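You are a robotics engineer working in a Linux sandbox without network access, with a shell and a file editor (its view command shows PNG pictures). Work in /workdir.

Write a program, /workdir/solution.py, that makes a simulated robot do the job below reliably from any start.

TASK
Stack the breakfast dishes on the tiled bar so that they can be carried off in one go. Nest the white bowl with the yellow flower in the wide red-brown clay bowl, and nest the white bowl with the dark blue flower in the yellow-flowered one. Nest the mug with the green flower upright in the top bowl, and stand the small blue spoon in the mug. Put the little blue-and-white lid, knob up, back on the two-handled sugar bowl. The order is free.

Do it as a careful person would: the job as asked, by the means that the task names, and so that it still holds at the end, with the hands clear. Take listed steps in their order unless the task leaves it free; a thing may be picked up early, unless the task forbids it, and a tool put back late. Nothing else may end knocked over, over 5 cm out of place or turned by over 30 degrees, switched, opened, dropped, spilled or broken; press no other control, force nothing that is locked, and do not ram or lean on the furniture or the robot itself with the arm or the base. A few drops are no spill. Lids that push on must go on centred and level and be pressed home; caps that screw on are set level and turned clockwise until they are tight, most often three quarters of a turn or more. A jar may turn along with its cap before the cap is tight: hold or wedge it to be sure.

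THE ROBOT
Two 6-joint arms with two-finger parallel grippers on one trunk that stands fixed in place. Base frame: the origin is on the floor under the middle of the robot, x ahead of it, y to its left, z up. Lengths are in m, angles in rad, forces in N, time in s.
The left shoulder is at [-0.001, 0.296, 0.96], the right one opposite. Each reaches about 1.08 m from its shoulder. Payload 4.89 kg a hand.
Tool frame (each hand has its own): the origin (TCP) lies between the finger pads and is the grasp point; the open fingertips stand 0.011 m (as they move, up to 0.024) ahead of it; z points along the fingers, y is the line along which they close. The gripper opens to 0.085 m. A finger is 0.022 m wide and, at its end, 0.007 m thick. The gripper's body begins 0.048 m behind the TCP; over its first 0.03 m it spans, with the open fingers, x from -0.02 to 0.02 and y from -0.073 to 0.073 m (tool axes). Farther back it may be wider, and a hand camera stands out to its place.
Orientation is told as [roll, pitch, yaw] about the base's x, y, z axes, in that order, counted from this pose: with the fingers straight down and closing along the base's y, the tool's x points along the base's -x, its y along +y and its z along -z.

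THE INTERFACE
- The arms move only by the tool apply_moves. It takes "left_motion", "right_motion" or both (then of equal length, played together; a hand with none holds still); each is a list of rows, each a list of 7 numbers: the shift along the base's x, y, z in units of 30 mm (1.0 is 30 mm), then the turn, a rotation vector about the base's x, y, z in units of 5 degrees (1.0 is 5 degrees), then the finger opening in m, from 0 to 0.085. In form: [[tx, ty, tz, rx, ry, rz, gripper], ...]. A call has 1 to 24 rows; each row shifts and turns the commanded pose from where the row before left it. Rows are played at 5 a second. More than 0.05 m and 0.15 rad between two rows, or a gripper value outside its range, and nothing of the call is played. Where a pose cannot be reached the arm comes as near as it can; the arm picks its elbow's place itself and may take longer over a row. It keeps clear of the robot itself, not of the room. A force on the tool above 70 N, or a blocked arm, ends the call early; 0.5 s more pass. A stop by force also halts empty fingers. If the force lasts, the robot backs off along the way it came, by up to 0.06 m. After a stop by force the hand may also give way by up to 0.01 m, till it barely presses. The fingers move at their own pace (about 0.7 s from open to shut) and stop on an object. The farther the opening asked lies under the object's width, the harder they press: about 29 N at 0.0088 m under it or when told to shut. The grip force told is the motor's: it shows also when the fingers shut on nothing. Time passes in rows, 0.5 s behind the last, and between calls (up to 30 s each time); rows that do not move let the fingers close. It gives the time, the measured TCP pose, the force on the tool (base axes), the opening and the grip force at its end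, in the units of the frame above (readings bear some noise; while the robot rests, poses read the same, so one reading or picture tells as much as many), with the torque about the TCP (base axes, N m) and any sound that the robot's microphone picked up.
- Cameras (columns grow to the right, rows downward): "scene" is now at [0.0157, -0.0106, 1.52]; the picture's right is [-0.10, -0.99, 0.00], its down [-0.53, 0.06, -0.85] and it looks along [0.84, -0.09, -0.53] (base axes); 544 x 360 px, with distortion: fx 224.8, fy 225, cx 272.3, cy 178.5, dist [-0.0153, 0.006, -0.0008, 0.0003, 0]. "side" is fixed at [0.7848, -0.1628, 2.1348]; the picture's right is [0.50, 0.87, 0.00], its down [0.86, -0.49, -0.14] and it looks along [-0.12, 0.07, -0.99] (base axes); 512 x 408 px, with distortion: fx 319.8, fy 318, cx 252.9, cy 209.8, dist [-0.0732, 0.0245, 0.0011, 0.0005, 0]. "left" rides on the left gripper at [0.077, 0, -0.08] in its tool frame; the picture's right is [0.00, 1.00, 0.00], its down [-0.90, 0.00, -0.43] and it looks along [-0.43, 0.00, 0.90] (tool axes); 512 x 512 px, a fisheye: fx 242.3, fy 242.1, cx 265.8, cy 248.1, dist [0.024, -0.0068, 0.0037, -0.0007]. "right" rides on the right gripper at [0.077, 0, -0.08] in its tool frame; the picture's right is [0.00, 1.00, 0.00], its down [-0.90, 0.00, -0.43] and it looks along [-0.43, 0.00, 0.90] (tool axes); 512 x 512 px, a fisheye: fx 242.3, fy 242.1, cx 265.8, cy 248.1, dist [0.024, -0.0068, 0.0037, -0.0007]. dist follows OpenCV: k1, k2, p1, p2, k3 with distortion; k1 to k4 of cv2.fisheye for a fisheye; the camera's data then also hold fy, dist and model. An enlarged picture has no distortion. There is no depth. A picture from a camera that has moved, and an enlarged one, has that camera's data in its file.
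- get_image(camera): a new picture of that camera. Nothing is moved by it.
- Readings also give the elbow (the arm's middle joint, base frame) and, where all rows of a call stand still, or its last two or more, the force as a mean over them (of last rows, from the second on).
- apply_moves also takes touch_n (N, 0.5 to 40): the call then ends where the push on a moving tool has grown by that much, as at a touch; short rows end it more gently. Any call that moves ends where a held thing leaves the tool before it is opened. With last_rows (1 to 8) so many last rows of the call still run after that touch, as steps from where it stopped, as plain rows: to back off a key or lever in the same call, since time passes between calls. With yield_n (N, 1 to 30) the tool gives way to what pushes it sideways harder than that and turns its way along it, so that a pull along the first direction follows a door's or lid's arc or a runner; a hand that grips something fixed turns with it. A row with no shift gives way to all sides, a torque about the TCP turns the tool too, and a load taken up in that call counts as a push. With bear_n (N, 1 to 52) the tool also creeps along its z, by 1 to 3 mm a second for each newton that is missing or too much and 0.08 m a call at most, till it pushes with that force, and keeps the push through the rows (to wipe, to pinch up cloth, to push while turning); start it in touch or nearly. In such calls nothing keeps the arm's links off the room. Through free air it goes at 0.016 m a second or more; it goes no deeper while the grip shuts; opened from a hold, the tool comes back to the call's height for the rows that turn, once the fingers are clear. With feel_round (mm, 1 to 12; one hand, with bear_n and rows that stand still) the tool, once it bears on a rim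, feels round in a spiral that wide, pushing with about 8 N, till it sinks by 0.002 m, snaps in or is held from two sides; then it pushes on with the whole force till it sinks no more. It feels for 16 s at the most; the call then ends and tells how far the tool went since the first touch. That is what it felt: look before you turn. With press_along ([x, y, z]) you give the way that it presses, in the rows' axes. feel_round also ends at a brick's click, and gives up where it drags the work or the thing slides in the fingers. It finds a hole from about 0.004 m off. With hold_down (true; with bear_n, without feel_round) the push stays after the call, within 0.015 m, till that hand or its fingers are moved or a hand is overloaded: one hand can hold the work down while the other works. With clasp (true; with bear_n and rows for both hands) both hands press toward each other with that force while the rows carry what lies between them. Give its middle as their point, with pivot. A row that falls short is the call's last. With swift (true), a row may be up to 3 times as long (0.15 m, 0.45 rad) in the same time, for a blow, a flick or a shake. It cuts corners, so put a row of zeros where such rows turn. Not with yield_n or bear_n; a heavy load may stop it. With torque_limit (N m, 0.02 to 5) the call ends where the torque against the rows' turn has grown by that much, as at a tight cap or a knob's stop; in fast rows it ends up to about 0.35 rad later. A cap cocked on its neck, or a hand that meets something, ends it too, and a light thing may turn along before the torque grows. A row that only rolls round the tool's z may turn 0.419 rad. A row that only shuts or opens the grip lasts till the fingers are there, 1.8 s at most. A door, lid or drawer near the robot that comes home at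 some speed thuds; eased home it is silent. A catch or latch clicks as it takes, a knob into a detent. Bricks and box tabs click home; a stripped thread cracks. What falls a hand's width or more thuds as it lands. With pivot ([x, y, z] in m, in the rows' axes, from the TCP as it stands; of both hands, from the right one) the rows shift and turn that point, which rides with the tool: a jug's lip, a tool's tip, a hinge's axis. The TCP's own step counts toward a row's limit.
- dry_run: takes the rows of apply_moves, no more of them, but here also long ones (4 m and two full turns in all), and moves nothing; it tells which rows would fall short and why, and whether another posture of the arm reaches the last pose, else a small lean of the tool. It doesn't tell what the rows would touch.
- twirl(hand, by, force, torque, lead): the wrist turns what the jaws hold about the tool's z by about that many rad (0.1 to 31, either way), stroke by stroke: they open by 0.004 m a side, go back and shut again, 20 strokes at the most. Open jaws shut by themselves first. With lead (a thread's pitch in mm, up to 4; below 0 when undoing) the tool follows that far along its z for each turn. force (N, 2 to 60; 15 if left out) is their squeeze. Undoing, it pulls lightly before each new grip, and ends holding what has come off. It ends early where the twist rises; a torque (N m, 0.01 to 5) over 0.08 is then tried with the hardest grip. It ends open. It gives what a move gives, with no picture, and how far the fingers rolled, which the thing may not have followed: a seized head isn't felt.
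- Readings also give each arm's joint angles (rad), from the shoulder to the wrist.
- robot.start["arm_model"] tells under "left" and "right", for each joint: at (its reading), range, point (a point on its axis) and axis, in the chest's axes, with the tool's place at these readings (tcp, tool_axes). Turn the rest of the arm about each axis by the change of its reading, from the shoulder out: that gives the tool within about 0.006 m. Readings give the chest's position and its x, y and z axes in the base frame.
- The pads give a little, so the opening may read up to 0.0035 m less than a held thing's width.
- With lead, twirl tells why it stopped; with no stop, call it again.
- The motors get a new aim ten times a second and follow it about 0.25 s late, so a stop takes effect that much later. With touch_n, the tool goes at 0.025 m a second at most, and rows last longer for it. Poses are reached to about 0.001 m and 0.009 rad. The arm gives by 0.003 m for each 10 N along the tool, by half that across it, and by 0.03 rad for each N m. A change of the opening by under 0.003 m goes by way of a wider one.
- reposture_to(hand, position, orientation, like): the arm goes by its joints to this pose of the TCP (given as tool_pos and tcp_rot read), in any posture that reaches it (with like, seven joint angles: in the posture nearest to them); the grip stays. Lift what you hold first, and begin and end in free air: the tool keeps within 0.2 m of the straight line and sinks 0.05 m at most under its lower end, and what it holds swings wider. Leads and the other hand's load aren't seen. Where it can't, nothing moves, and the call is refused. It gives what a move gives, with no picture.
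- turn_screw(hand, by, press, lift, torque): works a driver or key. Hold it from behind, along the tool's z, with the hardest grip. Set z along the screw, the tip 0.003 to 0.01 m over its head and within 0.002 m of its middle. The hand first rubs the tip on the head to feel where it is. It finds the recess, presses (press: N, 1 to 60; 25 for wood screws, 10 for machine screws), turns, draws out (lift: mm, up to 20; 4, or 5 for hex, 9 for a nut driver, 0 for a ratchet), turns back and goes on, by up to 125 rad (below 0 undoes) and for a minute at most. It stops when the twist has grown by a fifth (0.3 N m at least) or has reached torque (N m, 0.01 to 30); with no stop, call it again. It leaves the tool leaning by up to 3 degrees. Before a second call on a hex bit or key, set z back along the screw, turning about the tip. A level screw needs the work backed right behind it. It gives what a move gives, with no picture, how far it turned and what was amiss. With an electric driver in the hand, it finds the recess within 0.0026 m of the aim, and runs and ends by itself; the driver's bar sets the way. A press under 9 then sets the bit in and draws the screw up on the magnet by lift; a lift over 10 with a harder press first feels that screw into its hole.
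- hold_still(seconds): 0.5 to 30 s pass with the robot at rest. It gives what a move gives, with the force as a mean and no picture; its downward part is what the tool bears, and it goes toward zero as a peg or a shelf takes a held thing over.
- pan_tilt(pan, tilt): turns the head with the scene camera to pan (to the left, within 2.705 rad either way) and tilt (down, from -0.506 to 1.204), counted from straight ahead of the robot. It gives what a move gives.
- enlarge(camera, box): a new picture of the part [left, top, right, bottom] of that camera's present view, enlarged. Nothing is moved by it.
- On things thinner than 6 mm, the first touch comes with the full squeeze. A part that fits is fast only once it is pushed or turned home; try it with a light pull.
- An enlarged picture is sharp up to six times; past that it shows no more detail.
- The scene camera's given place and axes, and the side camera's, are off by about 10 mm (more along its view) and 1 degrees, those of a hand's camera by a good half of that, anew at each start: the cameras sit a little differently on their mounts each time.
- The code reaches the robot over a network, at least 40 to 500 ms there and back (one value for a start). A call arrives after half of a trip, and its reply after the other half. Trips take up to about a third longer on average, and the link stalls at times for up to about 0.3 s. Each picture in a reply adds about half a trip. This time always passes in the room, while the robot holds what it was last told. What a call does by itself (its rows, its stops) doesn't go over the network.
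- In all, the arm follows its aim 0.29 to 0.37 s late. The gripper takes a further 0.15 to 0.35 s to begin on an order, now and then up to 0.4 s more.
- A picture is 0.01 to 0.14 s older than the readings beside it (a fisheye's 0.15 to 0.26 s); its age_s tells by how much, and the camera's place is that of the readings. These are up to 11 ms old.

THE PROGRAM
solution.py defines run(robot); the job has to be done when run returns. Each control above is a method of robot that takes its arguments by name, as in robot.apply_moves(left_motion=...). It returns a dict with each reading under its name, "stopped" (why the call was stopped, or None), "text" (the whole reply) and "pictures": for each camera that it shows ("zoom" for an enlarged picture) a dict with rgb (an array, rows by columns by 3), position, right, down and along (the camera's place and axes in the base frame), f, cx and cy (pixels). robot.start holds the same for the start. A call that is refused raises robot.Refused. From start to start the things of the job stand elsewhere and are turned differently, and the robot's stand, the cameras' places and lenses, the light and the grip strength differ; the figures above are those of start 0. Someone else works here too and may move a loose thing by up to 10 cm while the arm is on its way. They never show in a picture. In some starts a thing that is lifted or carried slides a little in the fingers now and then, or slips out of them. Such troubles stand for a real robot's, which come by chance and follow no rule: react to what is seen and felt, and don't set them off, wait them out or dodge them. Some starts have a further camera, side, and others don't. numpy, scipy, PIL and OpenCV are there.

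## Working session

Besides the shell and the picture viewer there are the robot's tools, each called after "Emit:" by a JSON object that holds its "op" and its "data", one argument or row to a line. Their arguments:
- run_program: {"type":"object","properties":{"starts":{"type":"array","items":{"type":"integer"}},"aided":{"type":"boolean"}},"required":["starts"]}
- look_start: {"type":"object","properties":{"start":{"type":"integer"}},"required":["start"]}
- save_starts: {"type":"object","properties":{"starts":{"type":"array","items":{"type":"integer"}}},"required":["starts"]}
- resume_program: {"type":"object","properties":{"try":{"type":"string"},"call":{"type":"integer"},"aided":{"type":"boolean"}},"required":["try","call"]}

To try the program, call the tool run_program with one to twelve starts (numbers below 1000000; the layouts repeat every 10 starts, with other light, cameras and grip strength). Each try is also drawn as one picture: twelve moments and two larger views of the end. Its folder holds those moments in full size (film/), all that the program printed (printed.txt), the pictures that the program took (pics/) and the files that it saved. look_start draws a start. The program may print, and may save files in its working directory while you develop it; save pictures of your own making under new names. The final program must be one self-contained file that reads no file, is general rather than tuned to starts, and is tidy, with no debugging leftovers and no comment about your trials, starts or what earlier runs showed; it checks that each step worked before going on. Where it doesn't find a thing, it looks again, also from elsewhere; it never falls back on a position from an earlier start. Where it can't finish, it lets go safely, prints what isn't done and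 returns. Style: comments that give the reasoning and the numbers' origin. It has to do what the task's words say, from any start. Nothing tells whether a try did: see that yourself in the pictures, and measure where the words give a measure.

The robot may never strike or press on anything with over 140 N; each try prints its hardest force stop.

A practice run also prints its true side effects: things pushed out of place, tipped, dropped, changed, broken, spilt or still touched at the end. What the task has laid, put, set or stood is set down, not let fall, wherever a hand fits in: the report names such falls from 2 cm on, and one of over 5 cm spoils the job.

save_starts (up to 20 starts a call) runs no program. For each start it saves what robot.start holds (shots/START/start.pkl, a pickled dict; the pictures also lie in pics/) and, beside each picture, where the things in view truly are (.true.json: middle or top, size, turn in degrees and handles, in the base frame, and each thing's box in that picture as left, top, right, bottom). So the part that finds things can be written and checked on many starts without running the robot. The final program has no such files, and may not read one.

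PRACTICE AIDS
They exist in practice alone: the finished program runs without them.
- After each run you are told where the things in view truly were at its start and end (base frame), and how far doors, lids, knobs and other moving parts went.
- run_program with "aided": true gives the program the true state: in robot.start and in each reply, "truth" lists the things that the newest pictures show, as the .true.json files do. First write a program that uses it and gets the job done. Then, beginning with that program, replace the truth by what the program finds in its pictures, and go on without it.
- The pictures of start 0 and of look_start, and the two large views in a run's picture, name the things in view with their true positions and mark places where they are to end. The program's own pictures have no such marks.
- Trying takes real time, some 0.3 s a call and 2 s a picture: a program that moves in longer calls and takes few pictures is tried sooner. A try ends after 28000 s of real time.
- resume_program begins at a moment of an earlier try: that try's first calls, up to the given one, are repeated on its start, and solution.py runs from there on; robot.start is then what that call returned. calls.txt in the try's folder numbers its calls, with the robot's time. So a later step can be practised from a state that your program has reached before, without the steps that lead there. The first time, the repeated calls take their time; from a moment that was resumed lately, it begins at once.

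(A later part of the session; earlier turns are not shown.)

```bash
cd /workdir; cat src/40_shapes.py src/50_room.py
```

```text
# ---------------------------------------------------------------------------
# What the dishes look like, and where a picture shows them
# ---------------------------------------------------------------------------
#
# Sizes (in mm) and colours (RGB as a share of the tiles' white) were measured in
# close pictures from a calibrated hand camera. A thing's frame has its origin on
# its axis, level with the surface that it stands on, and z up.

class Round:
    """A turned dish, painted in rings.

    Each row of the profile is radius, height and the mean colour of the band that
    ends there. Averaged round the axis, petals and dots become plain rings, so the
    way the dish is turned does not matter.
    """

    free = np.array([1, 1, 1, 1, 1, 0])

    def __init__(self, profile, mouth=None, handles=0):
        self.corners = np.array([row[:2] for row in profile]) / 1000
        self.paint = np.array([row[2] for row in profile[1:]], np.float32) @ OPPONENTS.T
        self.mouth = mouth and np.array(mouth) / 1000
        self.radius, self.height = self.corners.max(0)
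        self.reach = max(self.radius, handles / 1000)

    def probes(self, step, sectors=12, spokes=0):
        """Points and normals (sector, spoke, ring, 3) and colours (1, ring, 3), step apart."""
        spokes = spokes or (2 if step > 0.004 else 4)
        along = np.r_[0, np.cumsum(np.linalg.norm(np.diff(self.corners, axis=0), axis=1))]
        at = np.arange(step / 2, along[-1], step)
        r, z, dr, dz = (np.interp(s, along, self.corners[:, k])
                        for s in (at, at + 0.0001) for k in (0, 1))
        azimuth = np.linspace(0, 2 * np.pi, sectors * spokes, endpoint=False).reshape(-1, spokes, 1)

        def spun(out, up):
            return np.stack([out * np.cos(azimuth), out * np.sin(azimuth), up + 0 * azimuth], -1)

        fine = at[:, None] + step * SMEAR
        band = np.clip(np.searchsorted(along, fine) - 1, 0, len(self.paint) - 1)
        return spun(r, z), spun(z - dz, dr - r) / 0.0001, self.paint[band].mean(1)[None], 1.0

    def exposed(self, points, normals, sight):
        """How squarely each point faces the camera; 0 if the dish's own rim hides it."""
        facing = np.clip((sight * normals).sum(-1) * 3 - 0.4, 0, 1)
        if self.mouth is not None:
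            radius, height = self.mouth
            inner = (normals[..., :2] * points[..., :2]).sum(-1) <= 1e-6
            way = np.maximum(height - points[..., 2], 0) / np.maximum(sight[..., 2], 1e-3)
            crossing = np.linalg.norm(points[..., :2] + way[..., None] * sight[..., :2], axis=-1)
            facing *= ~inner | (crossing < radius) | (points[..., 2] >= height - 0.002)
        return facing

    def outline(self, margin=0.0):
        azimuth = np.linspace(0, 2 * np.pi, 24, endpoint=False)[:, None]
        r, z = self.corners[:, 0] + margin, self.corners[:, 1]
        return np.stack([r * np.cos(azimuth), r * np.sin(azimuth), z + 0 * azimuth],
                        -1).reshape(-1, 3)

    def bounds(self):
        """Points on a cylinder that holds the dish, handles and all."""
        azimuth = np.linspace(0, 2 * np.pi, 12, endpoint=False)
        return np.array([(self.reach * np.cos(a), self.reach * np.sin(a), z)
                         for a in azimuth for z in (0, self.height)])


class Spoon:
    """The flat blue spoon, x toward its bowl: 140 mm long, the bowl 40 by 28.5 mm."""

    free = np.ones(6)
    radius, reach, height = 0.07, 0.07, 0.004

    def probes(self, step):
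        """Lines across the handle and the bowl, and out through either end."""
        across = np.arange(-0.024, 0.0241, step)[None, :, None]
        spread = np.array([-0.002, 0.002])[:, None, None]
        lines = [((x, 0), (0, 1)) for x in (-0.06, -0.04, -0.02, 0.0, 0.02, 0.042, 0.05, 0.058)]
        lines += [((-0.07, 0), (1, 0)), ((0.07, 0), (1, 0))]
        flat = np.array([np.add(start, across * way + spread * way[::-1]) for start, way in lines])
        ways = np.array([way for _, way in lines])[:, None, None, None]
        x, y = np.moveaxis(flat[..., None, :] + step * SMEAR[:, None] * ways, -1, 0)
        handle = (x > -0.07) & (x < 0.04) & (abs(y) < np.interp(x, [-0.07, 0.03], [0.0055, 0.003]))
        bowl = np.hypot((x - 0.05) / 0.02, y / 0.01425) < 1
        points = np.concatenate([flat, np.full(flat.shape[:-1] + (1,), 0.003)], -1)
        return points, 0 * points + UP, (handle | bowl).mean((1, 3))[..., None] * np.ones(3), 1.0

    def exposed(self, points, normals, sight):
        return np.clip(abs((sight * normals).sum(-1)) * 6 - 0.4, 0, 1)

    def outline(self, margin=0.0):
        return np.array([(x + np.sign(x) * margin, side * (y + margin), 0.002) for side in (-1, 1)
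                         for x, y in ((-0.07, 0.006), (0.045, 0.015), (0.07, 0.009))])

    bounds = outline


class Portrait:
    """A dish just as one picture showed it, petals and all.

    Seen from the hand that holds it, plain rings hardly tell a swing between the pads
    from a slide along them. The petals do.
    """

    def __init__(self, shape, view, pose):
        self.shape, self.view, self.pose = shape, view, pose
        self.exposed = shape.exposed

    def probes(self, step):
        points, normals, _, _ = self.shape.probes(step, sectors=int(0.16 / step), spokes=1)
        colours, weights = observe(self.shape, self.view, self.pose[None], points, normals, step)
        seen = weights[0].any((1, 2))
        return points[seen], normals[seen], colours[0, seen, 0], weights[0, seen]


# Offsets, in probe steps, over which the paint is averaged to match the picture's blur.
SMEAR = np.array([-1.0, -0.6, -0.35, -0.15, 0.0, 0.15, 0.35, 0.6, 1.0])


def grey(level):
    return (level,) * 3


def white_bowl(flower, ring, ink):
    return Round([(0, 15.8), (5, 15.5, ink), (11.5, 16, grey(0.91)), (31.8, 16, flower),
                  (36.6, 16, grey(0.92)), (42.5, 20, grey(0.96)), (44.8, 23.2, ring),
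                  (48.5, 27.5, grey(1.03)), (70.7, 49.3, grey(0.99)), (75.3, 54, grey(1.1)),
                  (78.2, 57.7, ink), (79, 58, grey(0.95))], mouth=(79, 58))


SHAPES = {
    "clay": Round([(0, 14), (7.8, 13.8, (0.78, 0.44, 0.18)), (12.5, 13.5, (0.64, 0.43, 0.21)),
                   (38.5, 14, (0.5, 0.42, 0.19)), (46.5, 13.8, (0.73, 0.42, 0.23)),
                   (88, 48, (0.72, 0.42, 0.24)), (94.5, 49.8, (0.91, 0.48, 0.26)),
                   (102.2, 49.8, (0.73, 0.78, 0.78))], mouth=(94.5, 50)),
    "yellow": white_bowl(flower=(0.9, 0.76, 0.53), ring=(0.62, 0.66, 0.8), ink=(0.23, 0.31, 0.6)),
    "blue": white_bowl(flower=(0.48, 0.48, 0.54), ring=(0.63, 0.63, 0.69), ink=(0.21, 0.22, 0.41)),
    "mug": Round([(19.5, 3.7), (28.5, 5.5, grey(0.67)), (33, 6, grey(0.57)), (34, 30, grey(0.72)),
                  (34.5, 60.5, (0.78, 0.76, 0.73)), (36.5, 91.5, (0.83, 0.8, 0.78)),
                  (38.5, 90.5, grey(1.14)), (39.5, 87.3, grey(1.0)),
                  (40.5, 82.3, (0.73, 0.37, 0.23)), (40.5, 80, (0.86, 0.81, 0.71)),
                  (40.8, 74.5, (0.69, 0.79, 0.7)), (39.8, 67, (0.91, 0.96, 0.86)),
                  (37.3, 20, (0.78, 0.83, 0.71)), (38.3, 10.5, (0.92, 0.92, 0.85)),
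                  (37.7, 6.5, (0.77, 0.51, 0.38)), (35.5, 0.5, grey(0.92))],
                 mouth=(36.5, 90.5), handles=77),
    "sugar": Round([(43.5, 67.8), (45.5, 89.5, (1.4, 1.39, 1.29)), (48.4, 88, (1.5, 1.49, 1.39)),
                    (52.2, 78, (0.56, 0.58, 0.77)), (53.7, 73.8, (0.2, 0.2, 0.41)),
                    (54, 70.5, (0.87, 0.87, 0.95)), (56.5, 66, (0.55, 0.54, 0.59)),
                    (61.5, 55.2, grey(0.92)), (56.5, 29.5, grey(0.64)), (54.5, 23, grey(0.73)),
                    (48, 10.5, grey(0.69))], mouth=(45.5, 89.5), handles=82),
    "lid": Round([(0, 64.5), (13.5, 66, grey(0.97)), (17.5, 60.5, grey(1.0)),
                  (10, 53.5, grey(0.84)), (9.5, 49.5, grey(0.9)), (19.3, 47.5, grey(1.25)),
                  (20.7, 44.8, (0.48, 0.51, 0.68)), (31.5, 41.5, grey(1.02)),
                  (32.6, 38, (0.51, 0.51, 0.58)), (36.8, 35.4, grey(1.17)),
                  (46, 17.5, (0.43, 0.43, 0.55)), (47.2, 12.5, grey(0.95)),
                  (46.8, 8.9, (0.52, 0.52, 0.64)), (45.2, 7.2, grey(0.75))]),
    "spoon": Spoon(),
}


@lru_cache(maxsize=32)
def probes(shape, step):
    """The shape's probes, the matrix of a running mean along a line, and its whole contrast."""
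    points, normals, paint, known = shape.probes(step)
    rings = np.arange(points.shape[2])
    smooth = np.exp(-0.5 * ((rings[:, None] - rings) / 4.0) ** 2)
    known = np.broadcast_to(known, points.shape[:-1])
    contrast = (edges(paint, known.mean(1)[..., None], smooth) ** 2).sum()
    return [np.float32(a) for a in (points, normals, paint, known, smooth, contrast + 1e-6)]


def edges(colours, weight, smooth):
    """Colours less their running mean, which leaves the paint's edges and drops the shading."""
    return np.sqrt(weight) * (colours - smooth @ (weight * colours) / (smooth @ weight + 1e-6))


def observe(shape, view, poses, points, normals, step):
    """The colours that a view shows at a shape's points for each pose, and their weights."""
    in_camera = (np.linalg.inv(view.pose) @ poses).astype(np.float32)
    local = transform(in_camera, points.reshape(-1, 3)).reshape((-1,) + points.shape)
    blur = 0.35 * step * view.focal[0] / np.median(np.linalg.norm(in_camera[:, :3, 3], axis=1))
    found = view.sample(view.pixels_of(local), blur, enamel=isinstance(shape, Spoon))
    if normals is None:
        return found[..., :3], None
    sight = np.linalg.inv(in_camera)[:, None, None, None, :3, 3] - points
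    sight /= np.linalg.norm(sight, axis=-1, keepdims=True)
    return found[..., :3], found[..., 3] * shape.exposed(points, normals, sight)


def compare(shape, view, poses, step, weights=None):
    """Picture against paint for each pose, along lines probed every step.

    Gives the misfits, scaled so that a line's squares sum to its share of the paint
    in sight times (1 - likeness); the shares; and the weights of the probes.
    """
    points, normals, paint, known, smooth, contrast = probes(shape, step)
    found, fresh = observe(shape, view, poses, points, normals if weights is None else None, step)
    if weights is None:
        weights = fresh * known
    weight = weights.mean(2)[..., None]
    seen = (found * weights[..., None]).mean(2) / (weight + 1e-6)
    seen, paint = edges(seen, weight, smooth), edges(paint, weight, smooth)
    due = (paint ** 2).sum((2, 3), keepdims=True)
    power = due + (seen ** 2).sum((2, 3), keepdims=True) + 1e-6
    share = due / contrast
    return (seen - paint) * np.sqrt(share / power), share.sum((1, 2, 3)), weights


def likeness(shape, views, poses, step):
    """From 1 for a perfect match to 0 for none. Little paint in sight counts against it."""
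    match, sight = np.zeros((2, len(poses)))
    for view, first in product(views, range(0, len(poses), 200)):
        misfit, share, _ = compare(shape, view, poses[first:first + 200], step)
        match[first:first + 200] += share - (misfit ** 2).sum((1, 2, 3))
        sight[first:first + 200] += share
    return match / (sight + 0.04)


# An error of the expected size has to earn 0.005 in likeness, about the likeness's own noise.
DOUBT = 0.005 ** 0.5


def refine(shape, views, start, spread, pivot=None, tries=0, steps=(0.004, 0.002, 0.001)):
    """The pose near start that fits the views best, and its likeness.

    spread gives the expected error, in m and rad, along and about the pivot's axes.
    """
    pivot = start if pivot is None else pivot
    views = [v for v in views if compare(shape, v, start[None], steps[0])[1] > 0.01] or views
    spread = np.asarray(spread, float)
    axes = np.eye(6)[spread > 0]

    def poses(errors):
        return pivot @ nudge(errors * spread) @ np.linalg.inv(pivot) @ start

    error = np.zeros(6)
    if tries:
        drawn = np.random.default_rng(0).normal(size=(tries, 6)) * (spread > 0)
        drawn *= np.linspace(0, 1.3, tries)[:, None]
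        doubt = ((DOUBT * drawn) ** 2).sum(1)
        error = drawn[np.argmax(likeness(shape, views, poses(drawn), steps[0]) - doubt)]
    for step in steps:
        # Gauss-Newton; a trial turn moves paint 50 mm off the pivot by half a step.
        delta = 0.5 * step / (spread[spread > 0] * (axes @ [1, 1, 1, 0.05, 0.05, 0.05]))
        for _ in range(5):
            weights = [compare(shape, view, poses(error[None]), step)[2] for view in views]

            def misfits(errors):
                parts = [compare(shape, view, poses(errors), step, w)[0].reshape(len(errors), -1)
                         for view, w in zip(views, weights)]
                return np.hstack(parts + [DOUBT * errors])

            trial = misfits(error + np.vstack([0 * axes[:1], axes * delta[:, None],
                                               -axes * delta[:, None]]))
            slope = (trial[1:1 + len(axes)] - trial[1 + len(axes):]) / (2 * delta[:, None])
            move = np.linalg.lstsq(slope.T, -trial[0], rcond=None)[0] @ axes
            options = error + np.array([0, 0.5, 1, 2, 4])[:, None] * move
            best = np.argmin((misfits(options) ** 2).sum(1))
            error = options[best]
            if best == 0:
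                break
    pose = poses(error)
    return pose, likeness(shape, views, pose[None], 0.002)[0]


def pattern(sharp, soft):
    """Cues, from a sharp and a soft look at a grid of places: any pattern or hue."""
    return np.minimum(np.linalg.norm(sharp - soft, axis=-1) + 0.25 * abs(soft[..., 2]), 0.15)


def spoon_blue(sharp, soft):
    return sharp[..., 2] - sharp[..., 1]


def leaf_green(sharp, soft):
    return np.float32((sharp[..., 1] < -0.2 * sharp[..., 0] - 0.02) & (sharp[..., 2] < -0.02))


def promising(views, places, cue, width, count):
    """So many of a grid of places as show most of a cue within that width (in cells)."""
    promise = sights = 0.0
    for view in views:
        pixels = view.project(places)
        sharp, soft = view.sample(pixels), view.sample(pixels, 2)
        cues = cv2.GaussianBlur(cue(sharp[..., :3], soft[..., :3]), (0, 0), width)
        promise, sights = promise + cues * sharp[..., 3], sights + sharp[..., 3]
    return places.reshape(-1, 3)[np.argsort(-promise / (sights + 0.5), axis=None)[:count]]


def best_fits(shape, views, poses, step, spread):
    """The best few of the poses, each refined about its middle and given with its likeness."""
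    score, fits = likeness(shape, views, poses, step), []
    worth_a_try = max(0.5 * score.max(), 0)
    while len(fits) < 5 and score.max() > worth_a_try:
        best = poses[np.argmax(score)]
        score[np.linalg.norm(poses[:, :3, 3] - best[:3, 3], axis=1) < 0.025] = -1
        middle = shift(*(best @ shift(z=shape.height / 2))[:3, 3])
        fits.append(refine(shape, views, best, spread, pivot=middle))
    return fits


def search(name, views, xs, ys, height):
    """Poses in which the thing may stand upright at that height, each with its likeness."""
< truncated lines 302-407 >
...elephant_red(light, red, blue):
    """1 where the colour is a deeper red than the bar's stripe, with the glints filled in."""
    mask = np.uint8((red > 0.85 * light + 0.03) & (blue > -0.55 * red))
    return cv2.erode(cv2.dilate(mask, np.ones((7, 7))), np.ones((5, 5)))


def vase_tan(light, red, blue):
    """1 in broad patches of the vase's tan, -1 on bare tile, 0 where something may hide it."""
    red, blue = (hue / np.maximum(light, 0.01) for hue in (red, blue))
    tan = (light > 0.4) & (abs(red - 0.24) < 0.12) & (abs(blue + 0.34) < 0.14)
    tile = (light > 0.6) & (abs(red) < 0.12) & (abs(blue) < 0.15)
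    return cv2.morphologyEx(np.float32(tan), cv2.MORPH_OPEN, np.ones((5, 5))) - tile


class Post(NamedTuple):
    """An obstacle: an upright cylinder at one place (x, y), or at each of several."""
    places: np.ndarray
    radius: float
    bottom: float
    top: float


def find_ornaments(views):
    """Posts round the elephant, the vase and its orchid."""
    xs, ys = np.arange(*SEARCH_X, 0.01), np.arange(SEARCH_Y[0], SEARCH_Y[1] + 0.1, 0.01)
    points = np.array([grid(xs, ys, BAR + z) for z in np.arange(0.02, 0.17, 0.02)])
    votes = 0
    for view in views:
        colour = np.moveaxis(cv2.GaussianBlur(view.colour, (0, 0), 1), -1, 0)
        masks = np.dstack([elephant_red(*colour), vase_tan(*colour), view.clear])
        votes += np.array([cv2.remap(masks * view.clear[..., None], pixels, None, cv2.INTER_NEAREST)
                           for pixels in view.project(points)])
    red, tan, seen = np.moveaxis(votes, -1, 0)
    # The elephant, 0.2 m tall, stands where points 40 to 100 mm up are red from nearly every side.
    filled = ((red >= 2) & (red >= 0.8 * seen))[1:5].any(0)
    cells = np.unique(np.round(points[0, filled, :2] / 0.03), axis=0)
    posts = [Post(0.03 * cells, 0.022, BAR, BAR + 0.205)] if len(cells) else []
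    column = cv2.GaussianBlur(tan.mean(0), (0, 0), 1.5)
    if column.max() > 1:  # the vase scores 1.5 or more, anything else about 0.5
        vase = points[0, column > 0.9 * column.max(), :2].mean(0)
        vase[0] += 0.03  # seen from one side only, it seems nearer than it is
        # The leaves spring from its mouth, and the spray of flowers arches over to the right.
        # All are 15 mm wider than they measure, for the doubt about the vase's place.
        posts += [Post(vase, 0.08, BAR, BAR + 0.21), Post(vase, 0.165, BAR + 0.19, BAR + 0.39),
                  Post(vase + [(0, -0.12), (-0.05, -0.1), (0.03, -0.01)], 0.075,
                       BAR + 0.32, BAR + 0.58),
                  Post(vase + (0, -0.21), 0.075, BAR + 0.51, BAR + 0.64)]
    return posts
# ---------------------------------------------------------------------------
# Keeping clear of things
# ---------------------------------------------------------------------------

MAST = Post((0.0, 0.0), 0.09, BAR, 1.7)  # it carries the robot's head
# Corners of the part of the bar that is well away from its edges, and a place in easy reach.
INLAND, MIDDLE = ((0.45, -0.4), (1.0, 0.65)), (0.68, 0.12)


def body_balls(hand, joints, opening):
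    """Balls (x, y, z, radius) that cover an arm: four for the pads, two for their links, ..."""
    elbow, end, wrist, tool = links_for(hand, joints)
    gap, tip = opening / 2, fingertip(opening)
    pairs = [(gap + 0.003, tip - 0.009, 0.011), (gap + 0.006, tip - 0.03, 0.014),
             (gap + 0.01, tip - 0.055, 0.02), (0.048, -0.075, 0.026)]
    body = [(0, 0, -z, 0.044) for z in (0.085, 0.13, 0.18)] + [(0, 0, -WRIST_TO_TCP, 0.06)]
    camera = [(0.082, 0, -0.097, 0.024), (0.055, 0, -0.11, 0.022), (-0.035, 0, -0.08, 0.024)]
    hand_balls = np.array([(0, side * y, z, r) for y, z, r in pairs for side in (-1, 1)]
                          + body + camera)
    forearm = [elbow + t * (end - elbow) for t in (0, 0.3, 0.55, 0.8, 1)]
    centres = np.concatenate([transform(tool, hand_balls[:, :3]),
                              np.stack([f[..., :3, 3] for f in forearm + [wrist]], -2)], -2)
    radii = np.r_[hand_balls[:, 3], 0.07, 0.05, 0.05, 0.05, 0.06, 0.06]
    return np.concatenate([centres, 0 * centres[..., :1] + radii[:, None]], -1)


def gap_between(balls, posts):
    """The least gap between any of the balls (..., n, 4) and any of the posts."""
    flat = balls.reshape(-1, 4)
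    gap, z = np.full(len(flat), 0.3), flat[:, 2].copy()
    for places, radius, bottom, top in posts:
        out = cdist(np.reshape(places, (-1, 2)), flat[:, :2]).min(0) - radius
        over = np.maximum(z - top, bottom - z)
        corner = np.sqrt(out ** 2 + over ** 2)
        gap = np.minimum(gap, np.where((out > 0) & (over > 0), corner, np.maximum(out, over)))
    return (gap.reshape(balls.shape[:-1]) - balls[..., 3]).min(-1)


def post_round(name, pose):
    # On its side, a mug with handles all round would leave no room at its mouth.
    shape = SHAPES[name]
    points = transform(pose, shape.outline(0.005) if tilt_of(pose) > 1.2 else shape.bounds())
    middle = (points[:, :2].min(0) + points[:, :2].max(0)) / 2
    radius = np.linalg.norm(points[:, :2] - middle, axis=1).max()
    return Post(middle, radius, BAR, points[:, 2].max())


class Room:
    """What one arm has to keep clear of. Only the fingers may come near the `handled` posts."""

    def __init__(self, hand, posts, handled):
        self.hand, self.posts, self.handled = hand, posts, handled

    def judge(self, tools, opening, load=None):
        """For each tool pose: the joints' least margin, the least gap, and the arm's strain."""
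        joints = joints_for(self.hand, tools)
        margins = np.nan_to_num(np.minimum(joints - JOINT_LOW, JOINT_HIGH - joints), nan=-1)
        joints = np.nan_to_num(joints)
        balls = body_balls(self.hand, joints, opening)
        lowest = (balls[..., 4:, 2] - balls[..., 4:, 3]).min(-1)  # the pads may touch the bar
        gaps = [gap_between(balls, self.posts), gap_between(balls[..., 6:, :], self.handled),
                lowest - BAR + 0.005]
        if load is not None:
            points = transform(tools, load)
            balls = np.concatenate([points, 0 * points[..., :1]], -1)
            # The bar's height is known far better than a thing's place: half the gap will do.
            gaps += [gap_between(balls, self.posts + self.handled),
                     2 * (points[..., 2].min(-1) - BAR)]
        strain = ((0.06 / (np.maximum(margins, 0) + 0.06)).sum(-1)
                  + 0.2 * (joints[..., 4] - np.pi / 2) ** 2)
        return margins.min(-1), np.min(gaps, axis=0), strain

    def cost(self, tools, opening):
        """The mean cost of each set of poses (last axis but two); infinite if one won't do."""
        margin, gap, strain = self.judge(tools, opening)
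        cost = strain + 0.015 / np.maximum(gap, 0.002)
        return np.where((margin > 0) & (gap > 0.004), cost, np.inf).mean(-1)

    def turns(self, start, goal, t, loaded):
        """The tool's turns at the fractions t of a way; None if an end is out of reach.

        They follow the joints' own interpolation, which never winds a joint past its stop.
        A load that is about upright at both ends is kept upright in between.
        """
        first, last = joints_for(self.hand, np.array([start, goal]))
        if np.isnan(first + last).any():
            return None
        poses = links_for(self.hand, first + np.outer(t, last - first))[3]
        if loaded and start[2, :3] @ goal[2, :3] > np.cos(0.5):
            upward = np.outer(1 - t, start[2, :3]) + np.outer(t, goal[2, :3])  # in tool axes
            upward = np.einsum("nij,nj->ni", poses[:, :3, :3], upward)
            axis = np.cross(upward, UP)
            size = np.linalg.norm(axis, axis=1, keepdims=True) + 1e-9
            poses = stepped(poses, np.c_[0 * axis, axis / size * np.arctan2(size, upward[:, 2:])])
        return poses

    def route(self, start, goal, opening, load=None):
        """A clear path of tool poses (up, across and down), or None.

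        An empty hand passes well over things. A load goes round them and stays low, so
        that it has not far to fall if it slips.
        """
        t = np.linspace(0, 1, 25)
        track = self.turns(start, goal, t, load is not None)
        if track is None:
            return None
        straight = np.outer(1 - t, start[:3, 3]) + np.outer(t, goal[:3, 3])
        way = step_between(start, goal)
        aside = np.cross(UP, way[:3]) / (np.linalg.norm(way[:2]) + 0.02)
        along = t * (np.linalg.norm(way[:2]) + 0.05 * np.linalg.norm(way[3:]))
        # Against the cost of a narrow gap, these prices of height settle on 80 and 30 mm.
        price = 3 if load is None else 40
        lifts = np.arange(0, 0.55, 0.05) ** 2
        box = -np.inf, np.inf
        if load is not None:
            straight[:, 2] = straight[:, 2].min()
            lifts = np.r_[lifts, abs(way[2])]
            # Its detours lead toward the middle of the bar only, never over the edge.
            known = np.vstack([straight, (*MIDDLE, straight[0, 2])])
            box = known.min(0), known.max(0)
        # It keeps 8 mm clear, but may begin or end in a tighter spot if it gains room from there.
        first, last = self.judge(np.array([start, goal]), opening, load)[1] - 0.002
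        gone = np.pad(along, 6, "edge")
        needed = np.minimum(np.minimum(first + 0.3 * gone, last + 0.3 * gone[::-1]), 0.008)
        if first < 0:  # down in a bowl, the gap means nothing until it has risen
            needed[:6] = -np.inf

        def rate(poses):
            margin, gap, strain = self.judge(poses, opening, load)
            height = poses[..., 2, 3] - straight[:, 2].min()
            cost = 1 + strain + 0.015 / np.maximum(gap - 0.012, 0.002) + price * height
            return margin > -0.04, gap, cost

        best, least = None, np.inf
        for bulge in (0, 0.06, -0.06, 0.13, -0.13, 0.22, -0.22):
            track[:, :3, 3] = np.clip(straight + np.outer(bulge * np.sin(np.pi * t), aside), *box)
            options = raised(track, lifts[:, None])
            reached, gap, cost = rate(options)
            cost += 100 * (gap < needed[6:-6] + 0.002) + 200 * ~reached
            heights = options[np.argmin(cost, axis=0), range(len(t)), 2, 3]
            heights[[0, -1]] = np.maximum(heights[[0, -1]], (start[2, 3], goal[2, 3]))
            # It climbs and sinks on ramps of 45 degrees, as far as the arm's reach allows.
            ramps = (heights - abs(along[:, None] - along)).max(1)
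            ceiling = (options[..., 2, 3] * reached).max(0)
            track[:, 2, 3] = np.maximum(heights, np.minimum(ramps, ceiling))
            path = np.concatenate([line(start, track[0], 6), track, line(track[-1], goal, 6)])
            reached, gap, cost = rate(path)
            jump = abs(np.diff(joints_for(self.hand, path), axis=0)).max()
            total = cost[1:] @ np.linalg.norm(np.diff(path[:, :3, 3], axis=0), axis=1)
            if reached.all() and (gap > needed).all() and jump < 0.6 and total < least:
                best, least = path, total
        return best


# ---------------------------------------------------------------------------
# How each thing is held, and where it belongs
# ---------------------------------------------------------------------------

class Hold(NamedTuple):
    tool: np.ndarray         # its pose in the thing's frame; round things take any azimuth
    cost: float
    opening: float           # of the fingers on the way in
    widths: tuple            # range of the opening read with the thing held
    release: float           # opening that lets it go
    off_handle: float = 0.0  # how far round the mug from its handle it has to be


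def bowl_holds():
    """The fingers lie along the wall, which slopes by 44 degrees, and pinch it 18 mm deep.

    Between nested walls there is little more room than the outer finger needs, hence the
    narrow release.
    """
    return [Hold(leaning((-0.0795, 0, 0.056), 0, np.radians(44), roll) @ shift(z=0.018 - 0.024),
                 0.0, 0.036, (0.003, 0.009), 0.0105) for roll in (-np.pi / 2, np.pi / 2)]


def lid_holds():
    """The knob, 36 mm wide at 60 mm up, lies between the pads' ends, clear of the dome."""
    return [Hold(leaning((0, 0, 0.061), 0, np.radians(lean)) @ shift(x=-0.004, z=-0.018),
                 abs(lean - 35) / 60, 0.06, (0.028, 0.04), 0.056) for lean in (15, 35, 50, 62)]


def mug_holds():
    """The wall is pinched with the pads' whole 38 mm, or as deep as their links clear the rim.

    Leaning along the wall spoils the fit, but adds reach and gets at a mug on its side. If its
    mouth is out of reach too, it is stood up by the waist, 78 mm wide, between wide open fingers.
    """
    wall = [Hold(leaning((0.037, 0, 0.0915), np.pi / 2, lean, roll)
                 @ shift(z=0.038 - 0.024 - 0.0195 * abs(np.tan(lean))),
                 2.5 * abs(lean), 0.032, (0.003, 0.015), 0.026, np.radians(50))
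            for lean in np.radians((-45, -28, -13, 0, 13, 28, 45)) for roll in (0, np.pi)]
    waist = [Hold(leaning((0, 0, 0.05), np.pi, np.radians(75), roll) @ shift(z=-0.005),
                  0.0, 0.085, (0.072, 0.082), 0.085, np.radians(110)) for roll in (0, np.pi)]
    return wall + waist


def spoon_holds():
    """The handle is taken 18 mm from its end, with the fingertips on the bar.

    The camera is toward the spoon's bowl; fingers that lean that way too keep it high, with
    the mug in sight. A hold by the neck only serves to fetch the spoon out of a tight spot.
    """
    return [Hold(leaning((x, 0, 0), np.pi + np.radians(skew), -np.radians(lean))
                 @ shift(x=0.011 * np.sign(lean), z=-0.0235),
                 (28 - lean) / 40 + abs(skew) / 12, 0.026, (0.004, 0.016), 0.03)
            for x, lean, skew in product((-0.052, 0.012), (-30, -15, 0, 15, 28), range(-12, 13, 6))]


class Handling(NamedTuple):
    target: str       # what it belongs in
    holds: list
    seat: np.ndarray  # its pose in the target's frame when it is let go
    slack: float      # how far over the seat it may touch down or rest; twice that aside


# In the order of work: the lid goes on before the stack has grown tall and is in the way.
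HANDLING = {
    # If a bowl droops in the fingers, the outer one touches down early: 1 mm for each degree.
    "yellow": Handling("clay", bowl_holds(), shift(z=0.014), 0.011),
    "blue": Handling("yellow", bowl_holds(), shift(z=0.015), 0.011),
    # The lid's skirt goes 6 mm into the sugar bowl, so a lid on the rim shows in its height.
    "lid": Handling("sugar", lid_holds(), shift(z=0.084), 0.003),
    "mug": Handling("blue", mug_holds(), shift(z=0.016), 0.007),
    # The spoon is let go on the mug's floor with both tip and handle 15 mm from the wall,
    # 10 degrees steeper than it comes to rest.
    "spoon": Handling("mug", spoon_holds(),
                      shift(0.018, 0, 0.005) @ turn("y", np.radians(65)) @ shift(x=-0.07), 0.012),
}
```

```bash
cd /workdir; sed -n 296,412p src/40_shapes.py; cat src/60_robot.py
```

```text
        fits.append(refine(shape, views, best, spread, pivot=middle))
    return fits


def search(name, views, xs, ys, height):
    """Poses in which the thing may stand upright at that height, each with its likeness."""
    shape = SHAPES[name]
    places = grid(np.arange(*xs, 0.006), np.arange(*ys, 0.006), height + shape.height / 2)
    if name == "spoon":
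        places = promising(views, places, spoon_blue, 0.3, 150)
        poses = shift(*places.T)[:, None] @ turn("z", np.radians(np.arange(0, 360, 7.5)))
    else:  # the mug, plain white inside, stands out least
        poses = shift(*promising(views, places, pattern, 0.4 * shape.radius / 0.006,
                                 15000 if name == "mug" else 4000).T)
    poses = raised(poses.reshape(-1, 4, 4), -shape.height / 2)
    # The lid's and the sugar bowl's narrow bands blur away at a coarse step.
    step = {"lid": 0.003, "sugar": 0.003, "mug": 0.008}.get(name, 0.006)
    rough = likeness(shape, views, poses, step)
    # A thin ring scores in full only within 2 mm or so, hence a finer grid round the best places.
    finer = shift(*np.array(list(product((-0.002, 0, 0.002), repeat=2))).T)
    poses = finer @ poses[np.argsort(-rough)[:120], None]
    fits = best_fits(shape, views, poses.reshape(-1, 4, 4), 0.003,
                     [0.01, 0.01, 0, 0, 0, 0.2] * shape.free)
    # The white bowls are alike but for their colours: the better match names the bowl.
    twin = {"yellow": "blue", "blue": "yellow"}.get(name)
    return [(pose, like) for pose, like in fits
            if twin is None or like > likeness(SHAPES[twin], views, pose[None], 0.002)[0]]


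def tumbled_mug(views, xs, ys, bowls):
    """Poses in which a fallen mug may lie on the bar, or lean on or in one of the bowls.

    bowls holds their shapes and poses. The mug's green flowers then face up and give it away.
    """
    def ground(points):
        return np.max([BAR + 0 * points[..., 2]] + [
            pose[2, 3] + np.interp(np.linalg.norm(points[..., :2] - pose[:2, 3], axis=-1),
                                   *bowl.corners.T, right=-1) for bowl, pose in bowls], axis=0)

    shape = SHAPES["mug"]
    places = grid(np.arange(*xs, 0.006), np.arange(*ys, 0.006), 0)
    places[..., 2] = ground(places) + 0.05
    places = promising(views, places, leaf_green, 3, 100)
    frames = np.concatenate(shift(*places.T)[:, None] @ turn("z", np.radians(range(0, 360, 15))))
    # It tapers, so it lies on the bar at 88 degrees, with its middle 39 mm up.
    poses = [raised(frames, BAR + 0.039 - frames[:, 2, 3])
             @ turn("y", np.radians(88)) @ shift(z=-shape.height / 2)]
    wall = np.array([(0.039 * np.cos(a), 0.039 * np.sin(a), z)
                     for a in AZIMUTHS[::3] for z in np.linspace(0, shape.height, 8)])
    for tilt in np.radians(range(28, 120, 15)):
        tilted = frames @ turn("y", tilt) @ shift(z=-shape.height / 2)
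        points = transform(tilted, wall)
        under = ground(points)
        poses.append(raised(tilted, (under - points[..., 2]).max(1))[under.max(1) > BAR])
    spread = [0.01] * 3 + [0.2] * 3
    fits = best_fits(shape, views, np.concatenate(poses), 0.006, spread)
    # With an orange band at either end, it fits nearly as well end for end: try both ways.
    flipped = [pose @ shift(z=shape.height) @ turn("y", np.pi) for pose, like in fits if like > 0.4]
    return fits + (best_fits(shape, views, np.array(flipped), 0.006, spread) if flipped else [])


def standing_spoon(views, mug):
    """The likeliest pose of the spoon leaning in the mug, and how much of it shows blue there."""
    # Its tip is on the floor, near the wall; its handle crosses the rim on the other side.
    azimuth, aside, out = (a.ravel() for a in np.meshgrid(
        np.radians(np.arange(0, 360, 5)), np.radians(np.arange(-60, 61, 15)), (0.016, 0.028)))
    tips = transform(turn("z", aside) @ shift(x=out), 0.005 * UP[None])[:, 0]
    x, y, z = (tips - (-0.034, 0, 0.092)).T
    poses = (turn("z", azimuth) @ shift(*tips.T) @ turn("z", np.arctan2(y, x))
             @ turn("y", np.arctan2(-z, np.hypot(x, y))) @ shift(x=-0.07))
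    points = transform(poses, np.outer(np.linspace(-0.066, 0, 12), (1, 0, 0)))
    blue = seen = 0
    for view in views:
        sight = (np.linalg.inv(mug) @ view.pose)[:3, 3] - points
        sight /= np.linalg.norm(sight, axis=-1, keepdims=True)
        # Edge on, the handle is a thin line: a third of blue in a blurred spot counts in full.
        found = view.sample(view.project(transform(mug, points)), 2.5, enamel=True)
        weight = found[..., 3] * SHAPES["mug"].exposed(points, 0 * points + UP, sight)
        blue, seen = blue + (weight * np.minimum(3 * found[..., 0], 1)).sum(1), seen + weight.sum(1)
    share = blue / (seen + 1)
    return mug @ poses[np.argmax(share)], share.max()


AZIMUTHS = np.radians(np.arange(0, 360, 10))


def handle_evidence(view, mug):
    """For each of the AZIMUTHS, how much it looks as if the mug's handle pointed there.

    The handle's upper arc (26 by 23 mm round a point 45 mm out and 53 mm up) catches
    the light: a ridge brighter than what lies 8 mm to either side of it.
    """
    arc = np.radians(np.arange(0, 91, 10))
    frames = mug @ turn("z", (AZIMUTHS[:, None] + np.radians([-3.3, 0, 3.3])).ravel())
    cos, sin, zero = np.cos(arc), np.sin(arc), 0 * arc
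    middle = transform(frames, np.c_[0.045 + 0.026 * cos, zero, 0.053 + 0.023 * sin])
    tangent = np.c_[-sin, zero, cos] @ np.swapaxes(frames[:, :3, :3], 1, 2)
    aside = np.cross(tangent, middle - view.pose[:3, 3])
    aside *= 0.008 / np.linalg.norm(aside, axis=-1, keepdims=True)
    on, one, other = (view.sample(view.project(middle + k * aside)) for k in (0, 1, -1))
    rise = np.clip(on[..., 0] - np.maximum(one[..., 0], other[..., 0]), -0.05, 0.15)
    # A ridge is no handle if the mug's body is in front of it, or if it would be under the bar.
    ray = view.pose[:3, 3] - middle
    ray *= 0.012 / np.linalg.norm(ray, axis=-1, keepdims=True)
    in_front = middle + np.multiply.outer(range(1, 9), ray)
    x, y, z = np.moveaxis(transform(np.linalg.inv(mug), in_front), -1, 0)
    hidden = ((np.hypot(x, y) < 0.038) & (z < SHAPES["mug"].height)).any(0)
    rise = np.where(middle[..., 2] < BAR, -0.05, rise * on[..., 3] * ~hidden)
    return rise.mean(1).reshape(-1, 3).max(1)


def elephant_red(light, red, blue):
    """1 where the colour is a deeper red than the bar's stripe, with the glints filled in."""
    mask = np.uint8((red > 0.85 * light + 0.03) & (blue > -0.55 * red))
    return cv2.erode(cv2.dilate(mask, np.ones((7, 7))), np.ones((5, 5)))


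# ---------------------------------------------------------------------------
# Talking to the robot
# ---------------------------------------------------------------------------

class Setback(Exception):
    """A step did not go as planned; the job takes stock and tries again."""


class Arm:
    """Moves one hand and takes its pictures."""

    def __init__(self, robot, hand):
        self.robot, self.hand = robot, hand
        self.pose, self.width = self.read(robot.start)
        self.aim = self.pose                   # where the next call's first row counts from
        self.opening = min(self.width, 0.085)  # what the fingers are told
        self.mount = np.eye(4)

    def read(self, reply):
        pose = shift(*reply[self.hand + "_tool_pos"])
        pose[:3, :3] = Rotation.from_euler("xyz", reply[self.hand + "_tcp_rot"]).as_matrix()
        return pose @ FINGERS_DOWN, max(reply[self.hand + "_grip_width"], 0.0)

    def play(self, steps, **options):
        """One call of apply_moves, a row to each step. Tells why it stopped, if it did."""
        rows = [[*map(float, step[:3] / 0.03), *map(float, np.degrees(step[3:]) / 5),
                 float(self.opening)] for step in steps]
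        try:
            reply = self.robot.apply_moves(**{self.hand + "_motion": rows}, **options)
        except self.robot.Refused as refusal:
            raise Setback(f"a move was refused ({refusal})") from refusal
        self.pose, self.width = self.read(reply)
        self.aim = self.pose
        return reply["stopped"]

    def follow(self, path, stride, touch=None):
        """Run along a path, stride metres (or three times as many radians) to the row.

        Tells whether a touch of that many newtons ended it; any other stop is a setback.
        """
        steps = step_between(path[:-1], path[1:])
        rows = np.maximum(np.linalg.norm(steps[:, :3], axis=1),
                          np.linalg.norm(steps[:, 3:], axis=1) / 3) / stride
        rows = np.r_[0, np.cumsum(rows + 1e-9)]
        at = np.interp(np.linspace(0, rows[-1], int(np.ceil(rows[-1])) + 1)[1:], rows,
                       np.arange(len(path)))
        index = np.minimum(at.astype(int), len(steps) - 1)
        poses = stepped(path[index], (at - index)[:, None] * steps[index])
        for part in np.array_split(poses, int(np.ceil(len(poses) / 22))):
            # Two still rows let the arm, 0.35 s late, come to rest before a picture.
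            part = np.concatenate([[self.aim], part, part[-1:], part[-1:]])
            stop = self.play(step_between(part[:-1], part[1:]),
                             **({"touch_n": touch} if touch else {}))
            if stop and touch and "as much as was asked" in stop:
                return True
            if stop:
                raise Setback(stop)
            if np.linalg.norm(step_between(self.pose, part[-1])[:3]) > 0.009:
                self.aim = part[-1]
                raise Setback(f"the {self.hand} hand fell short of its path")
        return False

    def slide(self, goal, stride=0.012, touch=None):
        """Move in a straight line."""
        return self.follow(np.array([self.pose, goal]), stride, touch)

    def trim(self, goal):
        """Go there and mend what is left: long moves may end some 3 mm off, short ones 1 mm."""
        for _ in range(3):
            miss = step_between(self.pose, goal)
            if np.linalg.norm(miss[:3]) < 0.0013 and np.linalg.norm(miss[3:]) < 0.012:
                break
            self.slide(goal, 0.006)

    def fingers(self, opening):
        self.opening = opening
        self.play(np.zeros((3, 6)))

    def loosen(self, opening):
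        """Open from a hold. If one finger lies under the other, the lower one stays put."""
        across = self.pose[:3, 1]
        steps = np.zeros((5, 6))
        steps[0, :3] = across * np.round(across[2]) * max(opening - self.width, 0) / 2
        self.opening = opening
        self.play(steps)

    def shoot(self):
        picture = self.robot.get_image(camera=self.hand)["pictures"][self.hand]
        return picture, self.pose, self.width

    def develop(self, shot):
        picture, tool, width = shot
        view = View(picture, self.mount)
        view.hide_fingers(tool, width)
        return view
```

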